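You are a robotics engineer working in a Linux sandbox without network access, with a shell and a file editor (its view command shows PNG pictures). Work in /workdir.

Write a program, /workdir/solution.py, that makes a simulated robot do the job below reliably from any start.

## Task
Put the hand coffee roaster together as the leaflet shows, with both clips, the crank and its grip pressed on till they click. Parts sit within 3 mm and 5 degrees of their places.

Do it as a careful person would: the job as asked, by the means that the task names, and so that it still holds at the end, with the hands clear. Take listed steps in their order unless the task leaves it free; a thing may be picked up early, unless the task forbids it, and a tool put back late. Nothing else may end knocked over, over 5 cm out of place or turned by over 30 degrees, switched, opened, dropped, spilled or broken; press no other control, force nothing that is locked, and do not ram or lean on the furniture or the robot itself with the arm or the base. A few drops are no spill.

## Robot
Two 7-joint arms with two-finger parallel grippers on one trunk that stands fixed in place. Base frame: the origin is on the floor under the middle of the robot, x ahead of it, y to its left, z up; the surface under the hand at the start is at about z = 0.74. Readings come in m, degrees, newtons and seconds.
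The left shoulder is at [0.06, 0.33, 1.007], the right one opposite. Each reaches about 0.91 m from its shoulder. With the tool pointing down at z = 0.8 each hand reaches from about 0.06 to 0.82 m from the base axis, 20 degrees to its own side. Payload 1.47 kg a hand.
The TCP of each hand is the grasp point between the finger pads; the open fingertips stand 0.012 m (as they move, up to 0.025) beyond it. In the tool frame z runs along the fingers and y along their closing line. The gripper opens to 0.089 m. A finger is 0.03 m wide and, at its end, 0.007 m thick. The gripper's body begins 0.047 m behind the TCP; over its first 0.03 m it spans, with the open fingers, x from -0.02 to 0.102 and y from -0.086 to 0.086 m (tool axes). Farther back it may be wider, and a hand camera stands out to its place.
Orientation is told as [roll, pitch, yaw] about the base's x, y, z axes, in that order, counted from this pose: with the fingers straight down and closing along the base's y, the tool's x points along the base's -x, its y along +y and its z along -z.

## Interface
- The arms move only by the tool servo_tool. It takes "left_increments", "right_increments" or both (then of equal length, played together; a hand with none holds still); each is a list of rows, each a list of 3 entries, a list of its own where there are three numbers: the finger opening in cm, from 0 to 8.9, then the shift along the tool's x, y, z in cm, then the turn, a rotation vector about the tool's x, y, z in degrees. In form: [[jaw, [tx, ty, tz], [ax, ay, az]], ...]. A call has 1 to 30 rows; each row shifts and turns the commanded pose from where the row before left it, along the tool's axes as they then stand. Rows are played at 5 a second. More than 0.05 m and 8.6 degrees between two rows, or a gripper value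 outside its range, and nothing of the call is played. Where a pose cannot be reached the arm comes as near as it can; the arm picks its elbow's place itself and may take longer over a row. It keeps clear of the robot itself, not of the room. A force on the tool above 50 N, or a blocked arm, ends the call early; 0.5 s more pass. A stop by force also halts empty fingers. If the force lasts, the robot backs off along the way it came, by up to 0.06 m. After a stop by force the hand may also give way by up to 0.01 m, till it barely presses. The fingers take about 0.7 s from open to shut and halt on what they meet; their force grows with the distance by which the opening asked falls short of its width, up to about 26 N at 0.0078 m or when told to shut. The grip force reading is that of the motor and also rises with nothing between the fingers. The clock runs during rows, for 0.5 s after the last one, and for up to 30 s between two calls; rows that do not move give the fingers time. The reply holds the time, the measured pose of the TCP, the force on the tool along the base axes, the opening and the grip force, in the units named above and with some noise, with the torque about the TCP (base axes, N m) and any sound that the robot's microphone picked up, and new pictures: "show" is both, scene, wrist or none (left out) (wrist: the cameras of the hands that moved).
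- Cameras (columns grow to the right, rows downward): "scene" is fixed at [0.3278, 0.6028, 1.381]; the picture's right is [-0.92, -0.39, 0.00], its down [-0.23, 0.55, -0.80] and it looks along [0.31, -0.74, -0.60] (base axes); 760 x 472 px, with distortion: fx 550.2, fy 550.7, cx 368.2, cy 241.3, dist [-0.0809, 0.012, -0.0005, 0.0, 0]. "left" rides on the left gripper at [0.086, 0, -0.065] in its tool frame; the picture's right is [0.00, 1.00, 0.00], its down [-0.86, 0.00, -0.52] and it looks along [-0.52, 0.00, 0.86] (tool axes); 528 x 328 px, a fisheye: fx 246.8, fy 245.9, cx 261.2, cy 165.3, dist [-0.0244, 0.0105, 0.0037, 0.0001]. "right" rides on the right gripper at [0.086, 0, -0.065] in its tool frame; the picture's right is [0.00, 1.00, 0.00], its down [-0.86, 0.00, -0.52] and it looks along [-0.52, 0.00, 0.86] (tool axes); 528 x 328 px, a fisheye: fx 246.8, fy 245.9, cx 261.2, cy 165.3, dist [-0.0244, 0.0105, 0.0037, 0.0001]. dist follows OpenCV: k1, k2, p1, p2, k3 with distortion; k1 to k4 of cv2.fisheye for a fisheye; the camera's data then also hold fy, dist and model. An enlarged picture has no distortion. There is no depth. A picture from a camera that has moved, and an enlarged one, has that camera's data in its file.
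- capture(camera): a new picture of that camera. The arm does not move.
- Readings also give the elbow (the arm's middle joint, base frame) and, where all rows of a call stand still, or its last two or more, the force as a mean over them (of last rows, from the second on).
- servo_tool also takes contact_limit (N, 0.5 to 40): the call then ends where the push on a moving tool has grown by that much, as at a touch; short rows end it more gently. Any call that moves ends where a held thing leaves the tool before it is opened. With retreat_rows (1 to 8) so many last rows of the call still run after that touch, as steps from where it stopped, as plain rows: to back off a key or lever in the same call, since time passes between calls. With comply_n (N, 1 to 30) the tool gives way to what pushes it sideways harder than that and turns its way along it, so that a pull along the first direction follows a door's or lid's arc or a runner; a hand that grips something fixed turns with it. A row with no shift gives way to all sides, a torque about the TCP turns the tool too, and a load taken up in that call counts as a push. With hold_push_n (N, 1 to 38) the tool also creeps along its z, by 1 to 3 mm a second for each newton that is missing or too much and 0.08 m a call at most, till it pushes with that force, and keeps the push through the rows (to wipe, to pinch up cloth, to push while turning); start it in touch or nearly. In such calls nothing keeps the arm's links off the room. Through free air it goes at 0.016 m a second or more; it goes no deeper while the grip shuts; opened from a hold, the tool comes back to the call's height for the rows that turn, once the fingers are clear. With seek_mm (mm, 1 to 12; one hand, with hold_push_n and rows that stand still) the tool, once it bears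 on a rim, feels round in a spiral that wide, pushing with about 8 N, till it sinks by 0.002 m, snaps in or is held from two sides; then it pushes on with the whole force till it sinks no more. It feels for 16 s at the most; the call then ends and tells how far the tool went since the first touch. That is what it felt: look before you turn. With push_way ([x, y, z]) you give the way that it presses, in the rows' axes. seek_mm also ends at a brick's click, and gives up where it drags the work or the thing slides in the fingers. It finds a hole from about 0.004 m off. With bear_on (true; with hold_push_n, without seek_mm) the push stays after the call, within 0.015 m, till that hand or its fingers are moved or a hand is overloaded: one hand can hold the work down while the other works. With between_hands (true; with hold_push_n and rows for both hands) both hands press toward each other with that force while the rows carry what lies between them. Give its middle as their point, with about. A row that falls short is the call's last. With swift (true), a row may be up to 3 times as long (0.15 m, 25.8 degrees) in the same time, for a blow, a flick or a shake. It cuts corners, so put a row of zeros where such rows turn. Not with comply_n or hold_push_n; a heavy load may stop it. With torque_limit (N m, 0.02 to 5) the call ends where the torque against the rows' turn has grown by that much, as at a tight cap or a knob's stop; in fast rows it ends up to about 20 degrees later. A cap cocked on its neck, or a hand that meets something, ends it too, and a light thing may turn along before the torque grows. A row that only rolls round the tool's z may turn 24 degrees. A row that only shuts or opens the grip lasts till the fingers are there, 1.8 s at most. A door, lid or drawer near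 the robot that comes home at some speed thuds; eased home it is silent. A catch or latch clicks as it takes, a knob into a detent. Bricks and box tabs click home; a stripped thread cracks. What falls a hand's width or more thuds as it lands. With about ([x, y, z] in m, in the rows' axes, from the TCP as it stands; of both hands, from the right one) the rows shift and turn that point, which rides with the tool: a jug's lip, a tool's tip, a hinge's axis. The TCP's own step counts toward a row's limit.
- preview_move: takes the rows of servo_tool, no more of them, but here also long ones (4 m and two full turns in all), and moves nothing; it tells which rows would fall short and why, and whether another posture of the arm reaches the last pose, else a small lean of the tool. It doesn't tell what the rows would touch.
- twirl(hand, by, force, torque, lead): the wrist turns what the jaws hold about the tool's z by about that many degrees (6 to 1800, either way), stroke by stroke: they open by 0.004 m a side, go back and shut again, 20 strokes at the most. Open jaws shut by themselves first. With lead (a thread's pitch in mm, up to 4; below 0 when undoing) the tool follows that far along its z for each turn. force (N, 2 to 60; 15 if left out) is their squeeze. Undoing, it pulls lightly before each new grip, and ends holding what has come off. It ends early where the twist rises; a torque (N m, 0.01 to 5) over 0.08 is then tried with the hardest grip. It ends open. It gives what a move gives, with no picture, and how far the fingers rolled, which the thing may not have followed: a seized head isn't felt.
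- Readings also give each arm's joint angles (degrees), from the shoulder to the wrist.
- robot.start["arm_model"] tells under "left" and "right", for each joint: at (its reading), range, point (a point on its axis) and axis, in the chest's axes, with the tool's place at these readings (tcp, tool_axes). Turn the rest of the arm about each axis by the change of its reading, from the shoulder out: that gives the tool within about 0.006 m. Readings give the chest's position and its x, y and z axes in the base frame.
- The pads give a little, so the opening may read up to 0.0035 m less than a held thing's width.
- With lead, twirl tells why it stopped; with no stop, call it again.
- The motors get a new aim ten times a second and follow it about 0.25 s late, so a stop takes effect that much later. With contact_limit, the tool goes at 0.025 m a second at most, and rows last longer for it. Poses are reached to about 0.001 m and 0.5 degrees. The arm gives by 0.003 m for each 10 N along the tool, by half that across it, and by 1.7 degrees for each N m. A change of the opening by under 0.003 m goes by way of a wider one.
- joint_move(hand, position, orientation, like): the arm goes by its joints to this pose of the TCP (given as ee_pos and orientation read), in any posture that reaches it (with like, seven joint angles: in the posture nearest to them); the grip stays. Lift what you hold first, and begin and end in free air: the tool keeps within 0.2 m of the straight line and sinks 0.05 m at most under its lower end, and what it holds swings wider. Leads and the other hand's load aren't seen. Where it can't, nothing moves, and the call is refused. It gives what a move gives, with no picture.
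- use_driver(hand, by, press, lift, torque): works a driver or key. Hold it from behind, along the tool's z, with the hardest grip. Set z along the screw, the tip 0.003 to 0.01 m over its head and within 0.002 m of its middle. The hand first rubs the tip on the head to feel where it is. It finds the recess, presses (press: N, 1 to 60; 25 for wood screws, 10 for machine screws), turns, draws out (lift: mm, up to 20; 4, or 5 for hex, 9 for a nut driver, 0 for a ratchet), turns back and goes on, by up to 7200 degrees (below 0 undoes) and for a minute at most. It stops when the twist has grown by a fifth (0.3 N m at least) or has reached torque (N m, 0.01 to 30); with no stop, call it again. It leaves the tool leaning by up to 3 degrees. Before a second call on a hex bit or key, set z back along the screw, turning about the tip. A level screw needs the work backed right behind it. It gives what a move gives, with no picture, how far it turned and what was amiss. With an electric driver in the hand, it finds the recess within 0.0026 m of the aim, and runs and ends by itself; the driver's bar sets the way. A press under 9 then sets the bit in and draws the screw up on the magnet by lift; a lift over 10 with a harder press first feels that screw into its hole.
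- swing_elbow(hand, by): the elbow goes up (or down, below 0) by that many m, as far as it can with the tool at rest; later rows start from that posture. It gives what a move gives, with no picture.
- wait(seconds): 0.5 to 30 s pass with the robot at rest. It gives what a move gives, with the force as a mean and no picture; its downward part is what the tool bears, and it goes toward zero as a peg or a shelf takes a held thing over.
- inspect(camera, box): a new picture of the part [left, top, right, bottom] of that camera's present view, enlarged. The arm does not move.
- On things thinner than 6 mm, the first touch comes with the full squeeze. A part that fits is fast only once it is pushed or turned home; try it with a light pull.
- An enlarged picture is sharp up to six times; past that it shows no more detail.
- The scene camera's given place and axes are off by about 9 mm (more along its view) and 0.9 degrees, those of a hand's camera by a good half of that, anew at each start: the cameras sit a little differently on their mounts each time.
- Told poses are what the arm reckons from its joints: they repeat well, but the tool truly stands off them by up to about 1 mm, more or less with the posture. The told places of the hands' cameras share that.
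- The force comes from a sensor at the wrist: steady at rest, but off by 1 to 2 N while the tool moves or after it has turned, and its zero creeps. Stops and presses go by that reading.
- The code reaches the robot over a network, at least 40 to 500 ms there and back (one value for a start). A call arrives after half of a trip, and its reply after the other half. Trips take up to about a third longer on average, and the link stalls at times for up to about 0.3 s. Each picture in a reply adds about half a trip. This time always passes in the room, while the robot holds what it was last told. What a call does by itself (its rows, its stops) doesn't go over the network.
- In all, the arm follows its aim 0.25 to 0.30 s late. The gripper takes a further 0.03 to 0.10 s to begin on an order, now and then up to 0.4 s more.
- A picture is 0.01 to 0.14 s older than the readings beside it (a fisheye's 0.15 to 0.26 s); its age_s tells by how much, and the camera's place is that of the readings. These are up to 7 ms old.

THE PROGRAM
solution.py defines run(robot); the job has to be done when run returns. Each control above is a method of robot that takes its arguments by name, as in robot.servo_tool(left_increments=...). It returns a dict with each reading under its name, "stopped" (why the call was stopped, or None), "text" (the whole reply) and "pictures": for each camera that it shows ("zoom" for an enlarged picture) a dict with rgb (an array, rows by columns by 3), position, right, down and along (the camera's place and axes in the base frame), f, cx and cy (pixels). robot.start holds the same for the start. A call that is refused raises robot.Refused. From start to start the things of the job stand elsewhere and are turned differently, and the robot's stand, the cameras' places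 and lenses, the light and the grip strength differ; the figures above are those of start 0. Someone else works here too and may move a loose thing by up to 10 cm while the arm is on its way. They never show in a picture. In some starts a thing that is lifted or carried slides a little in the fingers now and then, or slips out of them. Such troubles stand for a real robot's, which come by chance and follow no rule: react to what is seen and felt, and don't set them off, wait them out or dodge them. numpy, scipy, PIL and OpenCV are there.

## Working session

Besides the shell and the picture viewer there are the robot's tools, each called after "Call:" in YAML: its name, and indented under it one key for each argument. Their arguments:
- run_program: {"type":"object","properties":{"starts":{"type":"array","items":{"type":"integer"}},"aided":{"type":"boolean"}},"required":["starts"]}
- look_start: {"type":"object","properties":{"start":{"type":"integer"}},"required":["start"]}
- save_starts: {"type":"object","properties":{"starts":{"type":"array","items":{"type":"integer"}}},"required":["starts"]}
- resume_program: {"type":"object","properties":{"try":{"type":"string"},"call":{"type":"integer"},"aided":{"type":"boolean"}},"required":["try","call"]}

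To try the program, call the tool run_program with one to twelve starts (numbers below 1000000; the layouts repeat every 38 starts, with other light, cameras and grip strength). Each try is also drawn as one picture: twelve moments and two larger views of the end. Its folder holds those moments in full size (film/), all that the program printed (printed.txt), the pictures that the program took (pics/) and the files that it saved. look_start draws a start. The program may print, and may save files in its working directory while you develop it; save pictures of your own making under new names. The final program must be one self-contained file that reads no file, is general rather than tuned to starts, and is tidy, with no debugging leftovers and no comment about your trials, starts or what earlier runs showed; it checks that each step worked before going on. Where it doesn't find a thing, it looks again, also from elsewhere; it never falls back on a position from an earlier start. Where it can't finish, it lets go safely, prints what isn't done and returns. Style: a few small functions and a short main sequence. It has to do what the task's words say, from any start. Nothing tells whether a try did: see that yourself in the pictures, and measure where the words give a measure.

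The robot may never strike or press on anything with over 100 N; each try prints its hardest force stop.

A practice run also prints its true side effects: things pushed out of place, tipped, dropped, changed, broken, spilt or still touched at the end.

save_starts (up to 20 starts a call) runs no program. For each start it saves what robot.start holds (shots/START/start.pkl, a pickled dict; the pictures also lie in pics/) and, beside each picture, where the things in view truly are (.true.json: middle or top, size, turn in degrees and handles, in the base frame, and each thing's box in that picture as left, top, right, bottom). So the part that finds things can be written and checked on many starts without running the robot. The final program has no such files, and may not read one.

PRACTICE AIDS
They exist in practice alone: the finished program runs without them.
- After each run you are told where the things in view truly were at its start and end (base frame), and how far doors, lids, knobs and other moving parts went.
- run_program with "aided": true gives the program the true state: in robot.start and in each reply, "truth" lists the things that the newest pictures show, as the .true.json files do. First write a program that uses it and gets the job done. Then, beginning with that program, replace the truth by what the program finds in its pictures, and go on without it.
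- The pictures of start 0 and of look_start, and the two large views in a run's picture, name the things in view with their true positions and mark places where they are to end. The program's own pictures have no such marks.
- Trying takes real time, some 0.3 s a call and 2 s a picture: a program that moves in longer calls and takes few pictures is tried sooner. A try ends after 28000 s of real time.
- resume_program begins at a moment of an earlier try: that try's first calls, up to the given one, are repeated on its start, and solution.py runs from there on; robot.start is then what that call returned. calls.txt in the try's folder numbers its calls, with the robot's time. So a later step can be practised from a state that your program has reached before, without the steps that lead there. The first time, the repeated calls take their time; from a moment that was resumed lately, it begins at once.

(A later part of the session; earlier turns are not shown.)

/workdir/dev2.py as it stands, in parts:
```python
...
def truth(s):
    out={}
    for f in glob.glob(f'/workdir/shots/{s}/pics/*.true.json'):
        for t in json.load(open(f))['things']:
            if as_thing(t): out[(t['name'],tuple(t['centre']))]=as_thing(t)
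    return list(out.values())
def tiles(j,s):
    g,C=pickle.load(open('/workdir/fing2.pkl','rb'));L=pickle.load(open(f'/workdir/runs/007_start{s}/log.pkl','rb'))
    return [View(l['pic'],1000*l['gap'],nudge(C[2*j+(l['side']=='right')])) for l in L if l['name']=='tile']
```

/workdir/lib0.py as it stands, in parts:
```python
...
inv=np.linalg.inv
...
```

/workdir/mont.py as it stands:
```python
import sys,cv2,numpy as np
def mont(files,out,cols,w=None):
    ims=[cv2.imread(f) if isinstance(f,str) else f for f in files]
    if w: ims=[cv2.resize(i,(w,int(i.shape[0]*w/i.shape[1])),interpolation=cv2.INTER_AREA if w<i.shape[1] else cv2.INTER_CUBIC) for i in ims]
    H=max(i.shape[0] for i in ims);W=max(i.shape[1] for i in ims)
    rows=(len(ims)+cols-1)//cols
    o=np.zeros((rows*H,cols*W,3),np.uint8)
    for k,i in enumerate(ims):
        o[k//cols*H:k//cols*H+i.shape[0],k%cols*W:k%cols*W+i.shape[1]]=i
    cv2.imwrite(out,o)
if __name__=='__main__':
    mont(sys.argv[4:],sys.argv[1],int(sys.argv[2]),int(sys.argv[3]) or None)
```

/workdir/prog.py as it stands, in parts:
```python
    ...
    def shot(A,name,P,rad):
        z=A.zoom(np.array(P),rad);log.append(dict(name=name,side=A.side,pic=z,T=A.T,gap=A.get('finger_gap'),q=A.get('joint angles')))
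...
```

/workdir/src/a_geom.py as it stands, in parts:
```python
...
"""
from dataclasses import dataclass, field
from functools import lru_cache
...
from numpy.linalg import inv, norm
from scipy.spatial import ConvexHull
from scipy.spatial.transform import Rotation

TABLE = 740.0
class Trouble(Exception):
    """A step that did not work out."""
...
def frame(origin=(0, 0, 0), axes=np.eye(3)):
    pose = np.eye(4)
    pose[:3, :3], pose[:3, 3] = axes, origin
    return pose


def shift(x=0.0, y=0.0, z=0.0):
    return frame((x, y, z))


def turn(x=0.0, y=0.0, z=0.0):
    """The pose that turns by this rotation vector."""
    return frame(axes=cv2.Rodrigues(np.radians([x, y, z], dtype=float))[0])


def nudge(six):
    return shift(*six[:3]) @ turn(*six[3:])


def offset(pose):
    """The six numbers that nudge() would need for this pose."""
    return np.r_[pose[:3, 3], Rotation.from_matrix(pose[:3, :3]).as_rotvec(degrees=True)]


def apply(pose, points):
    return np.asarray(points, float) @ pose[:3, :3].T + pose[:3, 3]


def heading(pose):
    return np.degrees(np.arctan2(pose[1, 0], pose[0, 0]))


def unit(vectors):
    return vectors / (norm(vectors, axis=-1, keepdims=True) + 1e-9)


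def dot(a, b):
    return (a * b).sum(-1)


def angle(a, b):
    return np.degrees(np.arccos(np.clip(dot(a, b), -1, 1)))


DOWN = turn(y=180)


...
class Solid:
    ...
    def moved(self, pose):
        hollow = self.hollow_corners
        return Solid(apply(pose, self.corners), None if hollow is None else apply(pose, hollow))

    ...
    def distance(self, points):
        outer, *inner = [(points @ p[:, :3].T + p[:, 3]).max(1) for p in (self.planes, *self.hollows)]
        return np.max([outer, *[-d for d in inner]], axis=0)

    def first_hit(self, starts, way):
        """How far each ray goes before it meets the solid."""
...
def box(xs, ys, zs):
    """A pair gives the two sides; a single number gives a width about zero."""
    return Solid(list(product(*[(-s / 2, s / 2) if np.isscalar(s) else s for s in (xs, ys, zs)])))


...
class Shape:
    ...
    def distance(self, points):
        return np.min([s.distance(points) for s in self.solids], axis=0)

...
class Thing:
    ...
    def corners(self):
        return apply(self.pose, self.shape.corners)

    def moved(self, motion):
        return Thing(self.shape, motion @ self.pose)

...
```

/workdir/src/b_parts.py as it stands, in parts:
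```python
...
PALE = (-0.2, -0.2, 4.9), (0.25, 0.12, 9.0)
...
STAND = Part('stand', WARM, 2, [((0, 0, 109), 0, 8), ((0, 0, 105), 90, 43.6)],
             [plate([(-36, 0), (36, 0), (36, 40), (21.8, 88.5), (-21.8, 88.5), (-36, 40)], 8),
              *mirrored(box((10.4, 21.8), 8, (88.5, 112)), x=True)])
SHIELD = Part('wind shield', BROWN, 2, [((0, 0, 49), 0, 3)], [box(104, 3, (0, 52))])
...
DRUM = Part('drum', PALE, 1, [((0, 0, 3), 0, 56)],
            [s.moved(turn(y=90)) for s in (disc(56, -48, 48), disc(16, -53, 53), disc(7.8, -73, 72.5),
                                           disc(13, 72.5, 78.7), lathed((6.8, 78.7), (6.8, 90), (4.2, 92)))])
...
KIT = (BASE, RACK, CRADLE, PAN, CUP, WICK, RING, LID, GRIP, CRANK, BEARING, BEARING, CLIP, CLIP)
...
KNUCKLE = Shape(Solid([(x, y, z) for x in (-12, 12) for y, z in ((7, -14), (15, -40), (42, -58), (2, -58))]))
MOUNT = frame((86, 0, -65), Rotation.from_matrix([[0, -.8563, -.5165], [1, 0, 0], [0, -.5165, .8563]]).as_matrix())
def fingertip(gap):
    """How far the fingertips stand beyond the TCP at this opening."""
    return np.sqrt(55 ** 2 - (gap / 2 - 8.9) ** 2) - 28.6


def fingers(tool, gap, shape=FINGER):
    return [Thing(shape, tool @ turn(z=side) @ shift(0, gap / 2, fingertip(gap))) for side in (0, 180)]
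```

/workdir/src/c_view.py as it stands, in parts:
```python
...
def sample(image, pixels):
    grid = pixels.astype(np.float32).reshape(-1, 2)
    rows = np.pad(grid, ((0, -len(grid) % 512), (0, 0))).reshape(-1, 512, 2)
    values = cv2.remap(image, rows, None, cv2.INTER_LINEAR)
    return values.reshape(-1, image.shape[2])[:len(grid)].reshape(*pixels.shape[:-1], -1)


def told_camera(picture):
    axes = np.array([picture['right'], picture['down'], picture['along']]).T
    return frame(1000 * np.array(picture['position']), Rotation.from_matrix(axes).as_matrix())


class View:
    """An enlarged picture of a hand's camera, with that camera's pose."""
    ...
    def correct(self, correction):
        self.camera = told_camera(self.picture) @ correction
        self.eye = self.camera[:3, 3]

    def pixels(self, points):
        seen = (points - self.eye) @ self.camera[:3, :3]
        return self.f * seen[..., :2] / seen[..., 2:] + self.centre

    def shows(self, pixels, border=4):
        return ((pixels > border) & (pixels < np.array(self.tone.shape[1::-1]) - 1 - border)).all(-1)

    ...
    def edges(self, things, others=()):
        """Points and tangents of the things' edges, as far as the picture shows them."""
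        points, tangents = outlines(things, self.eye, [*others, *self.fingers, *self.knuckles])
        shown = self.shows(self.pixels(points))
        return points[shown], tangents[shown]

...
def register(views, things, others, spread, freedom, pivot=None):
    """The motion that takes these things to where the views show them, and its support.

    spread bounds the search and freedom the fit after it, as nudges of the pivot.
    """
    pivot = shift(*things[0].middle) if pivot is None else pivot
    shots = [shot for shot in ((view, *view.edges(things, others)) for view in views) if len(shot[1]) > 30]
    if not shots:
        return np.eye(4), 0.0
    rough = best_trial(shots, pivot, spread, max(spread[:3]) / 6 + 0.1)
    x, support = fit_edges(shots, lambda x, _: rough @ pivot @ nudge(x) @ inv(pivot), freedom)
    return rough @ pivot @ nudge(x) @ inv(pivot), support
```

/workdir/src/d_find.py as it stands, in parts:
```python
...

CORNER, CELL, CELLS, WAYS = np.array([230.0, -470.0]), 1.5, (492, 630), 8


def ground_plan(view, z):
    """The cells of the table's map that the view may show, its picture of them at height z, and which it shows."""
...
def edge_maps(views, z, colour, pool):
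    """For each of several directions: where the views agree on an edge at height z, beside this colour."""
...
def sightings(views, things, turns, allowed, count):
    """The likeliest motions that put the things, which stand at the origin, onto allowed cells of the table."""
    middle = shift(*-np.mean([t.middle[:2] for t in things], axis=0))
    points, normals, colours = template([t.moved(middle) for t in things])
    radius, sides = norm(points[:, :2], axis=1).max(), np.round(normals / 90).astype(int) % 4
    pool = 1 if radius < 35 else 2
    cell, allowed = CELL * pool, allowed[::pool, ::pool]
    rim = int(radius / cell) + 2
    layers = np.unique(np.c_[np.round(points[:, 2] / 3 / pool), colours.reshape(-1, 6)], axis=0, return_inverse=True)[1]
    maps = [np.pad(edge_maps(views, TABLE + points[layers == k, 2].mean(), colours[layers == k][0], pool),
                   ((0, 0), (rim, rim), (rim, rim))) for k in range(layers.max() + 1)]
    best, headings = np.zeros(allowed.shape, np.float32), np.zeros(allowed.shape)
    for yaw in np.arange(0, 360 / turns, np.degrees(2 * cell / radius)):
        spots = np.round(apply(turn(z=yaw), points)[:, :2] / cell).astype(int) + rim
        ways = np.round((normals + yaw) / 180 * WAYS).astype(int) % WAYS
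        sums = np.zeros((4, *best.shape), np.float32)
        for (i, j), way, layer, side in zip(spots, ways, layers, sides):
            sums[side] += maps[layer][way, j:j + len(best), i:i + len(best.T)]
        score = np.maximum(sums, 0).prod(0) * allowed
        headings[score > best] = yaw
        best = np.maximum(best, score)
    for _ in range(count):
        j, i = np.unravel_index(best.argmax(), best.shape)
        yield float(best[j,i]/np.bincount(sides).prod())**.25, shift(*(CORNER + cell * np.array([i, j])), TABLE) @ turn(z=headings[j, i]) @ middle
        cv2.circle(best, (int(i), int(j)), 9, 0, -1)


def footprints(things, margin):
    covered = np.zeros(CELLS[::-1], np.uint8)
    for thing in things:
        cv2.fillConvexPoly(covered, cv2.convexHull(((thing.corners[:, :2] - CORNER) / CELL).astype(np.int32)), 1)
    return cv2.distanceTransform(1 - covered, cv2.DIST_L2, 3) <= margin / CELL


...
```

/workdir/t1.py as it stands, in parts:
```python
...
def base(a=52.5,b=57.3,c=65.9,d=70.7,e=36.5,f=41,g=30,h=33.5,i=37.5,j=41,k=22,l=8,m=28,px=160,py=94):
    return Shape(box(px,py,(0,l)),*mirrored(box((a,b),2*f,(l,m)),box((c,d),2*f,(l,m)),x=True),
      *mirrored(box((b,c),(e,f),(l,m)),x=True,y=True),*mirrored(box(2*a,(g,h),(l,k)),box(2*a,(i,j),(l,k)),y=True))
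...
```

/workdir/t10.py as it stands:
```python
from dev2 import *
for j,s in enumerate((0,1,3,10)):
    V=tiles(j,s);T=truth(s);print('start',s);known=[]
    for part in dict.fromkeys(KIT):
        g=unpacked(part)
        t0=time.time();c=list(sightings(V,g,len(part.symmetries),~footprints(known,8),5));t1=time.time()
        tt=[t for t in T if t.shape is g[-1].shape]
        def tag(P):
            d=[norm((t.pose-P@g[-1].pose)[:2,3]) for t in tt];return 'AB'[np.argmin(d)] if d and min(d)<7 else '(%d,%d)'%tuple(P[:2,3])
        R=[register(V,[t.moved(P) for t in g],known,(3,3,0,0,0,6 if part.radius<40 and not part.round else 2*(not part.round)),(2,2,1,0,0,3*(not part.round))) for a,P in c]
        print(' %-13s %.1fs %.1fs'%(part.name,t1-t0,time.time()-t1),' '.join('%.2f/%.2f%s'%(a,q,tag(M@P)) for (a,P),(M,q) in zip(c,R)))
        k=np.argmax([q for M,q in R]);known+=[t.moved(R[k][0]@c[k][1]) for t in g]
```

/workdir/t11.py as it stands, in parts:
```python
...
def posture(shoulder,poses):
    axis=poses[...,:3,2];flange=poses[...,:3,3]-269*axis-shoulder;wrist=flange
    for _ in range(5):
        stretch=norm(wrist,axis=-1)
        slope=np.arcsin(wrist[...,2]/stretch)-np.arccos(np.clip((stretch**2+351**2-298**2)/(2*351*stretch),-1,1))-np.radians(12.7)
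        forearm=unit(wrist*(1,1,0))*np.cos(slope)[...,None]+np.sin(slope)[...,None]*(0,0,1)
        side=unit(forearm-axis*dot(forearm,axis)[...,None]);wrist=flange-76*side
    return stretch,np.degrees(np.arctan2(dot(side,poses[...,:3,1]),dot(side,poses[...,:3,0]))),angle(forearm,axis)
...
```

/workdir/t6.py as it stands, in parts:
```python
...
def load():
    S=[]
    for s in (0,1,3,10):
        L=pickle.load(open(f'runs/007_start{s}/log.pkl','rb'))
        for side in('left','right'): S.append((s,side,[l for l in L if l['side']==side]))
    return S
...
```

```bash
cd /workdir
cat src/c_view.py | sed -n 1,70p
```

```text
# ---------------------------------------------------------------- pictures

def sample(image, pixels):
    grid = pixels.astype(np.float32).reshape(-1, 2)
    rows = np.pad(grid, ((0, -len(grid) % 512), (0, 0))).reshape(-1, 512, 2)
    values = cv2.remap(image, rows, None, cv2.INTER_LINEAR)
    return values.reshape(-1, image.shape[2])[:len(grid)].reshape(*pixels.shape[:-1], -1)


def told_camera(picture):
    axes = np.array([picture['right'], picture['down'], picture['along']]).T
    return frame(1000 * np.array(picture['position']), Rotation.from_matrix(axes).as_matrix())


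class View:
    """An enlarged picture of a hand's camera, with that camera's pose."""

    def __init__(self, picture, gap, correction):
        self.picture, self.f, self.centre = picture, picture['f'], np.array([picture['cx'], picture['cy']])
        self.tone, self.blurred = np.log(picture['rgb'].astype(np.float32) + 25), {}
        tool = told_camera(picture) @ inv(MOUNT)
        self.fingers, self.knuckles = fingers(tool, gap), fingers(tool, gap, KNUCKLE)
        self.correct(correction)
        self.clear = np.ones(self.tone.shape[:2], np.float32)
        for thing in self.fingers + self.knuckles:
            cv2.fillConvexPoly(self.clear, cv2.convexHull(self.pixels(thing.corners).astype(np.int32)), 0)

    def correct(self, correction):
        self.camera = told_camera(self.picture) @ correction
        self.eye = self.camera[:3, 3]

    def pixels(self, points):
        seen = (points - self.eye) @ self.camera[:3, :3]
        return self.f * seen[..., :2] / seen[..., 2:] + self.centre

    def shows(self, pixels, border=4):
        return ((pixels > border) & (pixels < np.array(self.tone.shape[1::-1]) - 1 - border)).all(-1)

    def scale(self, point):
        """Pixels to a millimetre at this point."""
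        return self.f / ((point - self.eye) @ self.camera[:3, 2])

    def trace(self, points, tangents):
        """Pixels of edge points and the edges' normals in the picture."""
        pixels = self.pixels(points)
        along = self.pixels(points + 0.1 * tangents) - pixels
        return pixels, unit(along[..., ::-1] * (1, -1))

    def edges(self, things, others=()):
        """Points and tangents of the things' edges, as far as the picture shows them."""
        points, tangents = outlines(things, self.eye, [*others, *self.fingers, *self.knuckles])
        shown = self.shows(self.pixels(points))
        return points[shown], tangents[shown]

    def contrast(self, pixels, normals, blur):
        if blur not in self.blurred:
            self.blurred[blur] = slope_products(self.tone, blur)
        return across(sample(self.blurred[blur], pixels), normals[..., 0], normals[..., 1])


def slope_products(tone, blur):
    smooth = cv2.GaussianBlur(tone, (0, 0), blur)
    slopes = [cv2.Sobel(smooth, -1, *order) * blur / 8 for order in ((1, 0), (0, 1))]
    return np.dstack([cv2.transform(slopes[a] * slopes[b], np.full((1, 3), 1 / 3)) for a, b in ((0, 0), (0, 1), (1, 1))])


def across(products, nx, ny):
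    """How strongly the colour changes along this normal, less how strongly it does square to it."""
```

```bash
cd /workdir && export OMP_NUM_THREADS=1 OPENBLAS_NUM_THREADS=1 && cat > t12.py <<'E'
from dev2 import *
ims=[];im2=[]
for j,s in enumerate((0,1,3,10)):
    V=tiles(j,s);low=np.full(CELLS[::-1],9.,np.float32);rgb=np.zeros((*CELLS[::-1],3),np.float32);refs=[]
    for v in V:
        cells,tone,shown=ground_plan(v,TABLE);tone=cv2.GaussianBlur(tone,(0,0),1);lin=np.log(np.exp(tone)-20)
        w=lin[...,0]-lin[...,2];ref=np.percentile(w[shown>.9],15);refs.append(ref)
        w=np.where(shown>.9,w,9);k=w<low[cells];rgb[cells][k]=tone[k];low[cells]=np.minimum(low[cells],w)
    print(np.array(refs))
    ims.append(cv2.rotate(cv2.flip((np.exp(rgb[...,::-1])-25).clip(0,255).astype(np.uint8),0),cv2.ROTATE_90_COUNTERCLOCKWISE))
    im2.append(cv2.rotate(cv2.flip(cv2.applyColorMap(((low+.4)/.6*255).clip(0,255).astype(np.uint8),cv2.COLORMAP_JET),0),cv2.ROTATE_90_COUNTERCLOCKWISE))
cv2.imwrite('v/a.png',cv2.resize(np.vstack([np.hstack(ims),np.hstack(im2)]),None,fx=.78,fy=.78,interpolation=cv2.INTER_AREA))
E
python3 t12.py
```

```text
[-0.21 -0.21 -0.19 -0.23 -0.17 -0.18 -0.18 -0.18]
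[-0.35 -0.34 -0.37 -0.36 -0.29 -0.27 -0.28 -0.3 ]
[-0.27 -0.31 -0.34 -0.34 -0.33 -0.3  -0.26 -0.29]
[-0.32 -0.32 -0.35 -0.37 -0.39 -0.38 -0.42 -0.43]
```

View /workdir/v/a.png

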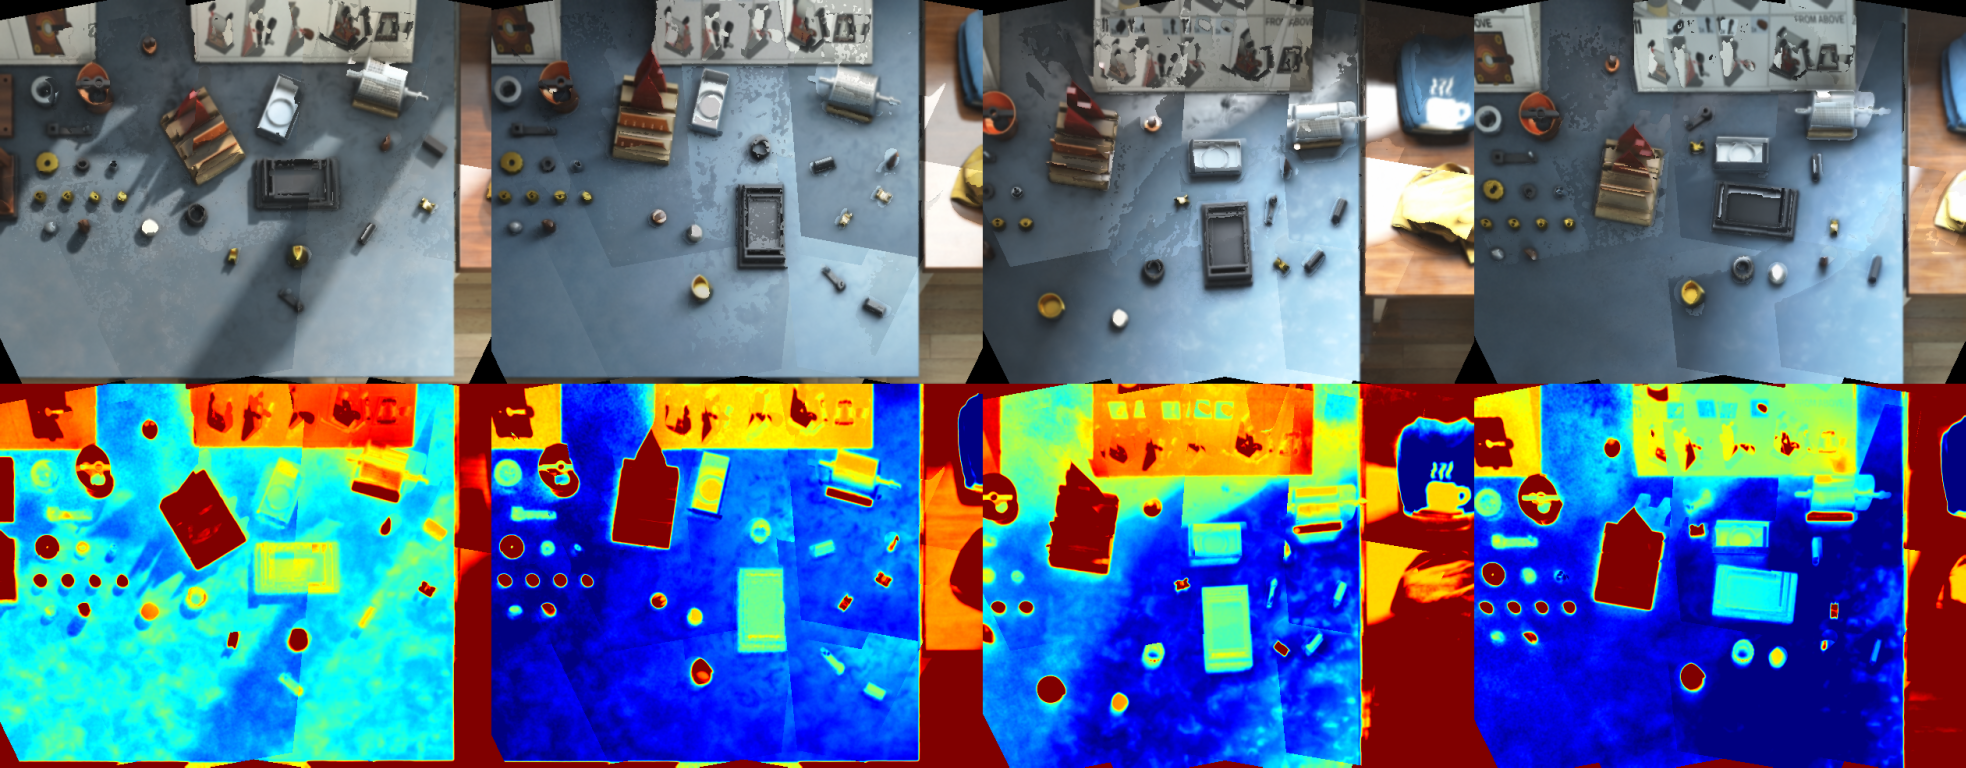

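```bash
cd /workdir && export OMP_NUM_THREADS=1 OPENBLAS_NUM_THREADS=1 && python3 - <<'E'
s=open('src/c_view.py').read()
s=s.replace('''        tool = told_camera(picture) @ inv(MOUNT)
        self.fingers, self.knuckles = fingers(tool, gap), fingers(tool, gap, KNUCKLE)
''','''        self.tool = told_camera(picture) @ inv(MOUNT)
        self.fingers, self.knuckles = fingers(self.tool, gap), fingers(self.tool, gap, KNUCKLE)
''')
s=s.replace('''    shots = [shot for shot in ((view, *view.edges(things, others)) for view in views) if len(shot[1]) > 30]
''','''    facing = [view for view in views if view.shows(view.pixels(things[0].corners)).any()]
    shots = [shot for shot in ((view, *view.edges(things, others)) for view in facing) if len(shot[1]) > 30]
''')
open('src/c_view.py','w').write(s)
s=open('src/a_geom.py').read()
s=s.replace("from scipy.spatial import ConvexHull\n","from scipy.ndimage import maximum_filter1d\nfrom scipy.optimize import least_squares\nfrom scipy.spatial import ConvexHull\n")
s=s.replace('''    return np.asarray(points, float) @ pose[:3, :3].T + pose[:3, 3]
''','''    """The points as moved by a pose, or by each of a stack of poses."""
    origin = pose[:3, 3] if pose.ndim == 2 else pose[..., None, :3, 3]
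    return np.asarray(points) @ pose[..., :3, :3].swapaxes(-1, -2) + origin
''')
s=s.replace('''DOWN = turn(y=180)
''','''def steps_between(a, b, pace):
    """Poses that lead straight from a to b, at most this far and 8 degrees apart."""
    six = offset(inv(a) @ b)
    count = int(max(norm(six[:3]) / pace, norm(six[3:]) / 8.3)) + 1
    return [a @ nudge(six * k / count) for k in range(1, count + 1)]


DOWN = turn(y=180)
''')
s=s.replace("from dataclasses import dataclass, field","from dataclasses import dataclass")
open('src/a_geom.py','w').write(s)
s=open('src/b_parts.py').read()
s+='''

def lattice(xs, ys, zs, step):
    """Points on the faces of a box."""
    ticks = [np.linspace(low, high, int((high - low) / step) + 2) for low, high in (xs, ys, zs)]
    points = np.array(list(product(*ticks)))
    return points[((points == points.min(0)) | (points == points.max(0))).any(1)]


@lru_cache
def gripper(width, opening):
    """Points on the hand, in its own frame, that bound it while it shuts from this opening to this width."""
    finger = np.r_[lattice((-15.2, 15.2), (0, 1), (-39, 0), 5), lattice((-15.2, 15.2), (0, 1), (-58, -46), 8)]
    outside = opening / 2 + np.interp(finger[:, 2], (-58, -39, -14, 0), (42, 16, 7.3, 7.3))
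    finger[:, 1] = width / 2 + finger[:, 1] * (outside - width / 2)
    finger[:, 2] += fingertip(width)
    links = max(opening / 2 + 44, 60)
    return np.concatenate([finger, finger * (1, -1, 1),
                           lattice((-23, 23), (-links, links), (-77, -45), 12),
                           lattice((58, 107), (-28, 28), (-92, -44), 10),
                           lattice((-40, 60), (-62, 62), (-150, -77), 20),
                           lattice((-50, 50), (-50, 50), (-290, -150), 26)]).astype(np.float32)
'''
open('src/b_parts.py','w').write(s)
s=open('src/d_find.py').read()
s=s.replace("yield float(best[j,i]/np.bincount(sides).prod())**.25, shift","yield shift")
s=s[:s.index('def footprints')]+'''def distances(things):
    """How far each cell of the map is from the nearest of these things."""
    free = np.ones(CELLS[::-1], np.uint8)
    for thing in things:
        cv2.fillConvexPoly(free, cv2.convexHull(((thing.corners[:, :2] - CORNER) / CELL).astype(np.int32)), 0)
    return CELL * np.minimum(cv2.distanceTransform(free, cv2.DIST_L2, 3), 1e3)


def find(views, things, others, near=None):
    """The motion that takes the things, which stand at the origin, to where the views show them; or None."""
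    part = things[0].shape
    upright = things[0].pose[2, 2] > 0.99
    allowed = (distances(others) > 6) & (XS < 910) & (abs(YS) < 420)
    if near is not None:
        allowed &= np.hypot(XS - near[0], YS - near[1]) < 150
    twist = 0 if part.round and upright else 150 / part.radius
    found = []
    for rough in sightings(views, things, len(part.symmetries) if upright else 1, allowed, 6 if part.radius < 50 else 2):
        motion, support = register(views, [t.moved(rough) for t in things], others,
                                   (3, 3, 0, 0, 0, twist), (2, 2, 1, 0, 0, twist / 2))
        found.append((support, motion @ rough))
    support, motion = max(found, key=lambda entry: entry[0])
    return level(motion) if support > 0.33 else None


def level(pose):
    """The pose set down flat on the table."""
    return shift(*pose[:2, 3], TABLE) @ turn(z=heading(pose))


def surroundings(views, things):
    """Heights of what is not of the kit: warm-coloured clutter, and the leaflets' slopes at the back."""
    warmth = np.full(CELLS[::-1], np.inf, np.float32)
    for view in views:
        cells, tone, shown = ground_plan(view, TABLE)
        warmth[cells] = np.minimum(warmth[cells], np.where(shown > 0.9, tone[..., 0] - tone[..., 2], np.inf))
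    clutter = (warmth > 0.2) & np.isfinite(warmth) & (distances(things) > 14)
    clutter = cv2.morphologyEx(clutter.astype(np.uint8), cv2.MORPH_OPEN, np.ones((4, 4)))
    lines = edge_maps(views, TABLE, PALE, 1)[0].sum(0) * (XS[0] > 720)
    foot = XS[0, np.argmax(lines > 0.6 * lines.max())]
    slope = 1.8 * (XS - foot + 5)
    for x, y, _ in (thing.middle for thing in things if thing.corners[:, 0].max() > foot - 5):
        slope[abs(YS - y) < 45] = 0
    return (TABLE + np.maximum(np.where(clutter, 50, 1.5), slope)).astype(np.float32)


def has_label(views, base):
    """How much brighter than the rest of that side the place of the FRONT label is."""
    xs, zs = np.meshgrid(np.arange(-45, 45.1, 0.5), np.arange(3, 7.1, 0.5))
    points, marks = apply(base, np.dstack([xs, np.full(xs.shape, -46.5), zs])), [0.0]
    for view in views:
        if angle(unit(view.eye - points[0, 90]), -base[:3, 1]) < 78:
            light = sample(view.tone, view.pixels(points))[..., 1].mean(0)
            marks.append(light[abs(xs[0]) < 12].mean() - np.median(light[abs(xs[0]) > 18]))
    return max(marks)
'''
s=s.replace('''CORNER, CELL, CELLS, WAYS = np.array([230.0, -470.0]), 1.5, (492, 630), 8
''','''CORNER, CELL, CELLS, WAYS = np.array([230.0, -470.0]), 1.5, (492, 630), 8
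XS, YS = np.meshgrid(*[start + CELL * np.arange(count) for start, count in zip(CORNER, CELLS)])
''')
open('src/d_find.py','w').write(s)
E
cat > src/e_hand.py <<'E'


# ---------------------------------------------------------------- the arms

WIDE = 88.9


class Hand:
    def __init__(self, robot, side):
        self.robot, self.side, self.reply = robot, side, robot.start
        self.sign = 1 if side == 'left' else -1
        self.opening, self.correction = WIDE, np.eye(4)
        self.held, self.grasp = None, None

    @property
    def pose(self):
        axes = Rotation.from_euler('xyz', self.reply[f'{self.side}_orientation'], degrees=True).as_matrix()
        return frame(1000 * np.array(self.reply[f'{self.side}_ee_pos']), axes) @ DOWN

    @property
    def gap(self):
        return 1000 * self.reply[f'{self.side}_finger_gap']

    def posture(self, poses):
        """With the elbow up: the stretch from shoulder to wrist, the wrist's bend, and the last joint's spin."""
        axis = poses[..., :3, 2]
        wrist = flange = poses[..., :3, 3] - 247 * axis - (60, 330 * self.sign, 1007)
        for _ in range(5):
            stretch = norm(wrist, axis=-1)
            elbow = np.arccos(np.clip((stretch ** 2 + 351 ** 2 - 298 ** 2) / (2 * 351 * stretch), -1, 1))
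            slope = (np.arcsin(wrist[..., 2] / stretch) - elbow - np.radians(12.7))[..., None]
            forearm = unit(wrist * (1, 1, 0)) * np.cos(slope) + np.sin(slope) * (0, 0, 1)
            side = unit(forearm - axis * dot(forearm, axis)[..., None])
            wrist = flange - 76 * side
        bend = angle(forearm, axis) * np.sign(dot(side, unit(wrist * (1, 1, 0))) + 0.5)
        return stretch, bend, np.degrees(np.arctan2(dot(side, poses[..., :3, 1]), dot(side, poses[..., :3, 0])))

    def strain(self, poses):
        """What it costs to hold these poses; infinite where the arm cannot."""
        stretch, bend, spin = self.posture(poses)
        able = (stretch > 230) & (stretch < 636) & (bend > 14) & (bend < 150) & (abs(spin) < 163)
        return np.where(able, ((stretch - 440) / 190) ** 4 + (spin / 160) ** 6 + (18 / bend) ** 4, np.inf)

    def spun(self, pose, spin):
        return pose @ turn(z=self.posture(pose)[2] - spin)

    def play(self, poses, rests=0, **options):
        """Sends the hand through the poses, one to a row; tells whether nothing stopped it."""
        steps = [offset(inv(a) @ b) for a, b in zip([self.pose, *poses], poses)] + [np.zeros(6)] * rests
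        rows = [[self.opening / 10, (step[:3] / 10).tolist(), step[3:].tolist()] for step in steps]
        for k in range(0, len(rows), 30):
            self.reply = self.robot.servo_tool(**{f'{self.side}_increments': rows[k:k + 30]}, **options)
            if self.reply['stopped']:
                return False
        return True

    def move(self, *goals, pace=42, rests=1, **options):
        poses = [p for a, b in zip([self.pose, *goals], goals) for p in steps_between(a, b, pace)]
        return self.play(poses, rests, **options)

    def set_opening(self, opening):
        self.opening = min(opening, WIDE)
        self.play([], rests=2)

    def unfold(self, pose):
        """Goes to the pose by the joints, into the posture with the elbow up."""
        x, y = pose[:2, 3] - (60, 330 * self.sign)
        like = [-self.sign * np.degrees(np.arctan2(y, x)), -20, 0, 140, 0, 60, self.sign * self.posture(pose)[2]]
        angles = Rotation.from_matrix((pose @ DOWN)[:3, :3]).as_euler('xyz', degrees=True)
        self.reply = self.robot.joint_move(hand=self.side, position=(pose[:3, 3] / 1000).tolist(),
                                           orientation=angles.tolist(), like=[float(a) for a in like])

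    def look(self, point, radius):
        """An enlarged picture of what lies within this radius of the point."""
        lens = self.robot.start['pictures'][self.side]
        ray = apply(inv(self.pose @ MOUNT), point)
        centre = lens['f'] * np.arctan2(norm(ray[:2]), ray[2]) * unit(ray[:2]) + (lens['cx'], lens['cy'])
        half = np.clip(lens['f'] * np.arctan2(radius, norm(ray)), 44, 150)
        centre = np.clip(centre, half, np.array(lens['rgb'].shape[1::-1]) - half)
        reply = self.robot.inspect(camera=self.side, box=np.r_[centre - half, centre + half].astype(int).tolist())
        return View(reply['pictures']['zoom'], self.gap, self.correction)


class Bench:
    """The two hands, and all that is known of the table."""

    def __init__(self, robot):
        self.hands = [Hand(robot, side) for side in ('left', 'right')]
        self.things, self.base = [], None
        self.ground = np.full(CELLS[::-1], TABLE + 1.5, np.float32)

    def family(self, thing):
        """The thing with all that it holds."""
        return [thing, *[other for other in self.things if other.holder is thing]]

    def rest(self, things):
        return [other for other in self.things if other not in things]

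    def carry(self, thing, motion):
        for member in self.family(thing):
            member.pose = motion @ member.pose

    def heights(self, without):
        heights = self.ground.copy()
        for thing in self.rest(without):
            for solid in thing.shape.solids:
                (left, near), (right, far) = [cells_at(f(apply(thing.pose, solid.corners), 0)) for f in (np.min, np.max)]
                cells = np.s_[near:far + 1, left:right + 1]
                starts = apply(inv(thing.pose), np.c_[XS[cells].ravel(), YS[cells].ravel(), np.full(XS[cells].size, 2e3)])
                tops = 2e3 - solid.first_hit(starts, -thing.pose[2:3, :3])
                heights[cells] = np.maximum(heights[cells], tops.reshape(XS[cells].shape))
        return heights


def cells_at(points):
    return np.clip(((points[..., :2] - CORNER) / CELL + 0.5).astype(int), 0, np.subtract(CELLS, 1))


def height_under(points, heights):
    cells = cells_at(points)
    return heights[cells[..., 1], cells[..., 0]]


def widened(heights, margin):
    return cv2.dilate(heights, cv2.getStructuringElement(cv2.MORPH_ELLIPSE, (2 * int(margin / CELL) + 1,) * 2))


def route(bench, hand, goal):
    """Poses on the way to the goal, raised over all that stands in between; the last joint keeps off its stop."""
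    start, held = hand.pose, [hand.held] if hand.held else []
    spins, way = hand.posture(np.array([start, goal]))[2], goal[:3, 3] - start[:3, 3]
    swing = unit(np.cross(start[:3, 2], goal[:3, 2])) * angle(start[:3, 2], goal[:3, 2])
    count = int(max(norm(way) / 36, np.hypot(norm(swing), spins[1] - spins[0]) / 7)) + 2
    poses = np.array([hand.spun(shift(*start[:3, 3] + s * way) @ turn(*s * swing) @ frame(axes=start[:3, :3]),
                                spins[0] + s * (spins[1] - spins[0])) for s in np.linspace(0, 1, count)])
    points = np.concatenate([gripper(0, WIDE)[::3], *[apply(hand.grasp, t.shape.points[::5]) for t in held]])
    points = apply(poses, points)
    heights = np.maximum(widened(bench.heights(held), 20), TABLE + 25)
    lifts = np.maximum((height_under(points, heights) + 18 - points[..., 2]).max(1), 0)
    poses[:, 2, 3] += maximum_filter1d(lifts, 3)
    return [*poses, goal]


def travel(bench, hand, goal):
    for _ in range(3):
        hand.move(*route(bench, hand, goal), pace=48, rests=2)
        if hand.held:
            check_hold(hand)
        if norm(offset(inv(goal) @ hand.pose)) < 4:
            return
    raise Trouble(f'the {hand.side} hand does not get to its place')


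def check_hold(hand):
    hand.held.pose = hand.pose @ hand.grasp
    if hand.gap < 1:
        raise Trouble(f'the {hand.held.shape.name} has slipped out of the fingers')


def park(bench, hand):
    """Takes the hand out of the other's way."""
    place = shift(340, 390 * hand.sign, 1000)
    if norm(hand.pose[:3, 3] - place[:3, 3]) > 20:
        travel(bench, hand, hand.spun(place @ DOWN, np.clip(hand.posture(hand.pose)[2], -120, 120)))


def vantage(hand, eye, target):
    """A pose of the hand that puts its camera at the eye with the target in view; or None."""
    poses = np.array([shift(*eye) @ turn(z=yaw) @ turn(y=pitch) @ DOWN @ shift(*-MOUNT[:3, 3])
                      for pitch in (0, 15, 30) for yaw in range(0, 360, 10)])
    aside = angle((poses @ MOUNT)[:, :3, 2], unit(np.subtract(target, eye)))
    costs = hand.strain(poses) + np.where(aside < 35, (aside / 18) ** 2, np.inf) + 8 * (1 + poses[:, 2, 2])
    return poses[costs.argmin()] if np.isfinite(costs.min()) else None
E
cat > src/f_plan.py <<'E'


# ---------------------------------------------------------------- choosing a grasp

SLACK, HOVER = 8.0, 55.0


@dataclass
class Plan:
    """Which hand takes a part, its poses at the part and at the part's next place, and the part's width there."""
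    hand: Hand
    pick: np.ndarray
    place: np.ndarray
    width: float


@lru_cache
def grasps(part):
    """For each pinch of the part: its width, the hand's poses on the part, and what each of them costs."""
    found = []
    for point, pads, width in part.pinches:
        centre = shift(*point) @ turn(z=pads)
        sheet = np.array(list(product(range(-40, 41), (width / 2 - 0.4,), range(-40, 41))))
        patch = apply(centre, sheet[part.distance(apply(centre, sheet)) < 0])
        hand, poses, costs = gripper(width + 1, width + 1)[::2], [], []
        for tilt, flip, depth, side in product(range(-180, 180, 10), (0, 180) if len(part.symmetries) == 1 else (0,),
                                               (3, 5, 8, 12, 18, 26, 33), (0, -8, 8)):
            pose = centre @ turn(y=180 + tilt) @ turn(z=flip) @ shift(side, 0, depth - fingertip(width))
            x, _, z = (apply(inv(pose), patch) - (0, 0, fingertip(width))).T
            pressed = x[(abs(x) < 13) & (z < -2.5) & (z > -38)]
            near = apply(pose, hand)
            near = near[((near > part.low - 1) & (near < part.high + 1)).all(1)]
            if len(pressed) > 12 and (part.distance(near) > 0).all():
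                poses.append(pose)
                costs.append(20 / np.sqrt(len(pressed)) + abs(side) / 10 + abs(tilt) / 20)
        found.append((width, np.array(poses), np.array(costs)))
    return found


def crowding(poses, width, maps):
    """What the nearness of other things costs at these poses; infinite where the hand would touch one."""
    hand, costs = gripper(width, min(width + SLACK, WIDE)), np.full(poses.shape[:-2], np.inf)
    bulky = np.clip(-hand[:, 2] / 40, 0, 1)
    for k in np.flatnonzero((poses[..., 2, 2] < -0.1).any(1)):
        usable = poses[k, :, 2, 2] < -0.1
        points = apply(poses[k, usable].astype(np.float32), hand)
        cells = cells_at(points)
        cells = cells[..., 1] * CELLS[0] + cells[..., 0]
        touches = [(heights.ravel()[cells] + 0.8 + margin * bulky > points[..., 2]).any(1) for margin, heights in maps]
        costs[k, usable] = np.where(touches[0], np.inf, np.sum(touches[1:], axis=0))
    return costs


def plan(bench, hands, thing, target, doubt=0.0, hover=shift(z=HOVER)):
    """The cheapest way to take the thing from where it is to the target pose, or None; doubt varies the choice."""
    heights = bench.heights(bench.family(thing))
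    maps = [(margin, widened(heights, margin)) for margin in (1.5, 4.5, 9, 18)]
    best, chosen = np.inf, None
    for width, poses, costs in grasps(thing.shape):
        ends = [(pose @ thing.shape.symmetries)[:, None] @ poses for pose in (thing.pose, target)]
        room = [crowding(end, width, maps) + doubt * np.random.random(end.shape[:2]) for end in ends]
        for hand in hands:
            pick, place = [cost + np.maximum(hand.strain(end), hand.strain(back @ end))
                           for cost, end, back in zip(room, ends, (shift(z=HOVER), hover))]
            totals = costs + pick.min(0) + place.min(0)
            k = totals.argmin()
            if totals[k] < best:
                spins = [hand.posture(end[:, k])[2] for end in ends]
                i = (pick[:, k] + abs(spins[0] - hand.posture(hand.pose)[2]) / 300).argmin()
                j = (place[:, k] + abs(spins[1] - spins[0][i]) / 300).argmin()
                best, chosen = totals[k], Plan(hand, ends[0][i, k], ends[1][j, k], width)
    return chosen


def open_spots(bench, thing, poses):
    """For each of these poses of the thing: how far it would stay from everything else."""
    room = np.where(bench.ground > TABLE + 5, 0, distances(bench.rest(bench.family(thing))))
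    points = lattice(*zip(thing.shape.low, thing.shape.high), 10)
    return height_under(apply(poses, points), room).min(1)
E
cat > t13.py <<'E'
from dev2 import *
class R: pass
def bench_for(s):
    r=R();r.start=pickle.load(open(f'shots/{s}/start.pkl','rb'));return Bench(r)
if __name__=='__main__':
  for p in [p for p in dict.fromkeys(KIT+(STAND,SHIELD,DRUM)) if p.pinches]:
    t0=time.time();print(p.name,[(w,len(P),c.min().round(2)) for w,P,c in grasps(p)],round(time.time()-t0,1))
  print(len(gripper(20,28)))
  g,C=pickle.load(open('fing.pkl','rb'));ims=[]
  for j,s in enumerate((0,1,3,10)):
    V=tiles(j,s);b=bench_for(s);T=truth(s);t0=time.time()
    for k,v in enumerate(V): v.correct(nudge(C[2*j+k//4]))
    for part in KIT:
        h=Thing(part,np.eye(4));G=[h]+[Thing(p,P,h) for p,P in part.load];M=find(V,G,b.things)
        if M is None: print('missing',part.name);continue
        b.things+=G;b.carry(h,M)
    print(s,time.time()-t0,[(t.shape.name,round(min(norm((t.pose-u.pose)[:2,3]) for u in b.things if u.shape is t.shape),1)) for t in T])
    b.ground=surroundings(V,b.things);t0=time.time();H=b.heights([]);print(time.time()-t0)
    ims.append(cv2.rotate(cv2.flip(cv2.applyColorMap(((H-740)*2).clip(0,255).astype(np.uint8),cv2.COLORMAP_JET),0),cv2.ROTATE_90_COUNTERCLOCKWISE))
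  cv2.imwrite('v/a.png',cv2.resize(np.hstack(ims),None,fx=.78,fy=.78,interpolation=cv2.INTER_AREA))
E
python3 t13.py
```

```text
base [(82.2, 41, np.float64(0.94))] 0.3
chaff pan [(58, 734, np.float64(0.87))] 0.2
burner cup [(44, 756, np.float64(1.45))] 0.1
wick [(32.8, 756, np.float64(1.95))] 0.1
flame ring [(43.8, 756, np.float64(2.86))] 0.1
snuffer lid [(15.9, 109, np.float64(3.16))] 0.2
grip [(22.2, 756, np.float64(1.86))] 0.1
crank [(20, 1512, np.float64(2.48))] 0.3
bearing block [(15, 744, np.float64(1.29))] 0.2
clip [(43.8, 756, np.float64(1.48))] 0.1
stand [(8, 601, np.float64(1.04)), (43.6, 357, np.float64(1.51))] 0.3
wind shield [(3, 755, np.float64(0.69))] 0.2
drum [(56, 1388, np.float64(1.31))] 0.4
1020
0 17.101938009262085 [('base', np.float64(1.0)), ('chaff pan', np.float64(2.6)), ('burner cup', np.float64(1.2)), ('wick', np.float64(2.1)), ('flame ring', np.float64(1.4)), ('snuffer lid', np.float64(1.6)), ('wind shield', np.float64(1.9)), ('stand', np.float64(1.8)), ('bearing block', np.float64(1.0)), ('wind shield', np.float64(1.5)), ('stand', np.float64(2.4)), ('bearing block', np.float64(1.9)), ('drum', np.float64(2.7)), ('clip', np.float64(0.8)), ('clip', np.float64(1.2)), ('crank', np.float64(1.3))]
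0.02572941780090332
1 17.834924697875977 [('base', np.float64(1.2)), ('chaff pan', np.float64(0.7)), ('burner cup', np.float64(0.2)), ('wick', np.float64(0.6)), ('flame ring', np.float64(1.8)), ('snuffer lid', np.float64(1.7)), ('wind shield', np.float64(0.6)), ('stand', np.float64(0.7)), ('bearing block', np.float64(1.2)), ('wind shield', np.float64(1.1)), ('stand', np.float64(0.5)), ('bearing block', np.float64(1.2)), ('drum', np.float64(2.4)), ('clip', np.float64(1.8)), ('clip', np.float64(2.0)), ('crank', np.float64(0.4))]
0.027135133743286133
3 18.41523027420044 [('base', np.float64(2.3)), ('chaff pan', np.float64(0.4)), ('burner cup', np.float64(0.9)), ('wick', np.float64(0.9)), ('flame ring', np.float64(1.7)), ('snuffer lid', np.float64(4.2)), ('wind shield', np.float64(1.7)), ('stand', np.float64(1.9)), ('bearing block', np.float64(1.7)), ('wind shield', np.float64(1.3)), ('stand', np.float64(1.5)), ('bearing block', np.float64(1.2)), ('drum', np.float64(3.9)), ('clip', np.float64(2.9)), ('clip', np.float64(2.0)), ('crank', np.float64(3.3))]
0.025881528854370117
10 19.132500648498535 [('base', np.float64(1.5)), ('chaff pan', np.float64(0.6)), ('burner cup', np.float64(1.9)), ('wick', np.float64(3.0)), ('flame ring', np.float64(3.0)), ('snuffer lid', np.float64(7.0)), ('wind shield', np.float64(0.9)), ('stand', np.float64(1.9)), ('bearing block', np.float64(2.3)), ('wind shield', np.float64(1.8)), ('stand', np.float64(2.0)), ('bearing block', np.float64(2.5)), ('drum', np.float64(3.6)), ('clip', np.float64(4.1)), ('clip', np.float64(3.7)), ('crank', np.float64(2.8))]
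0.02563929557800293
```

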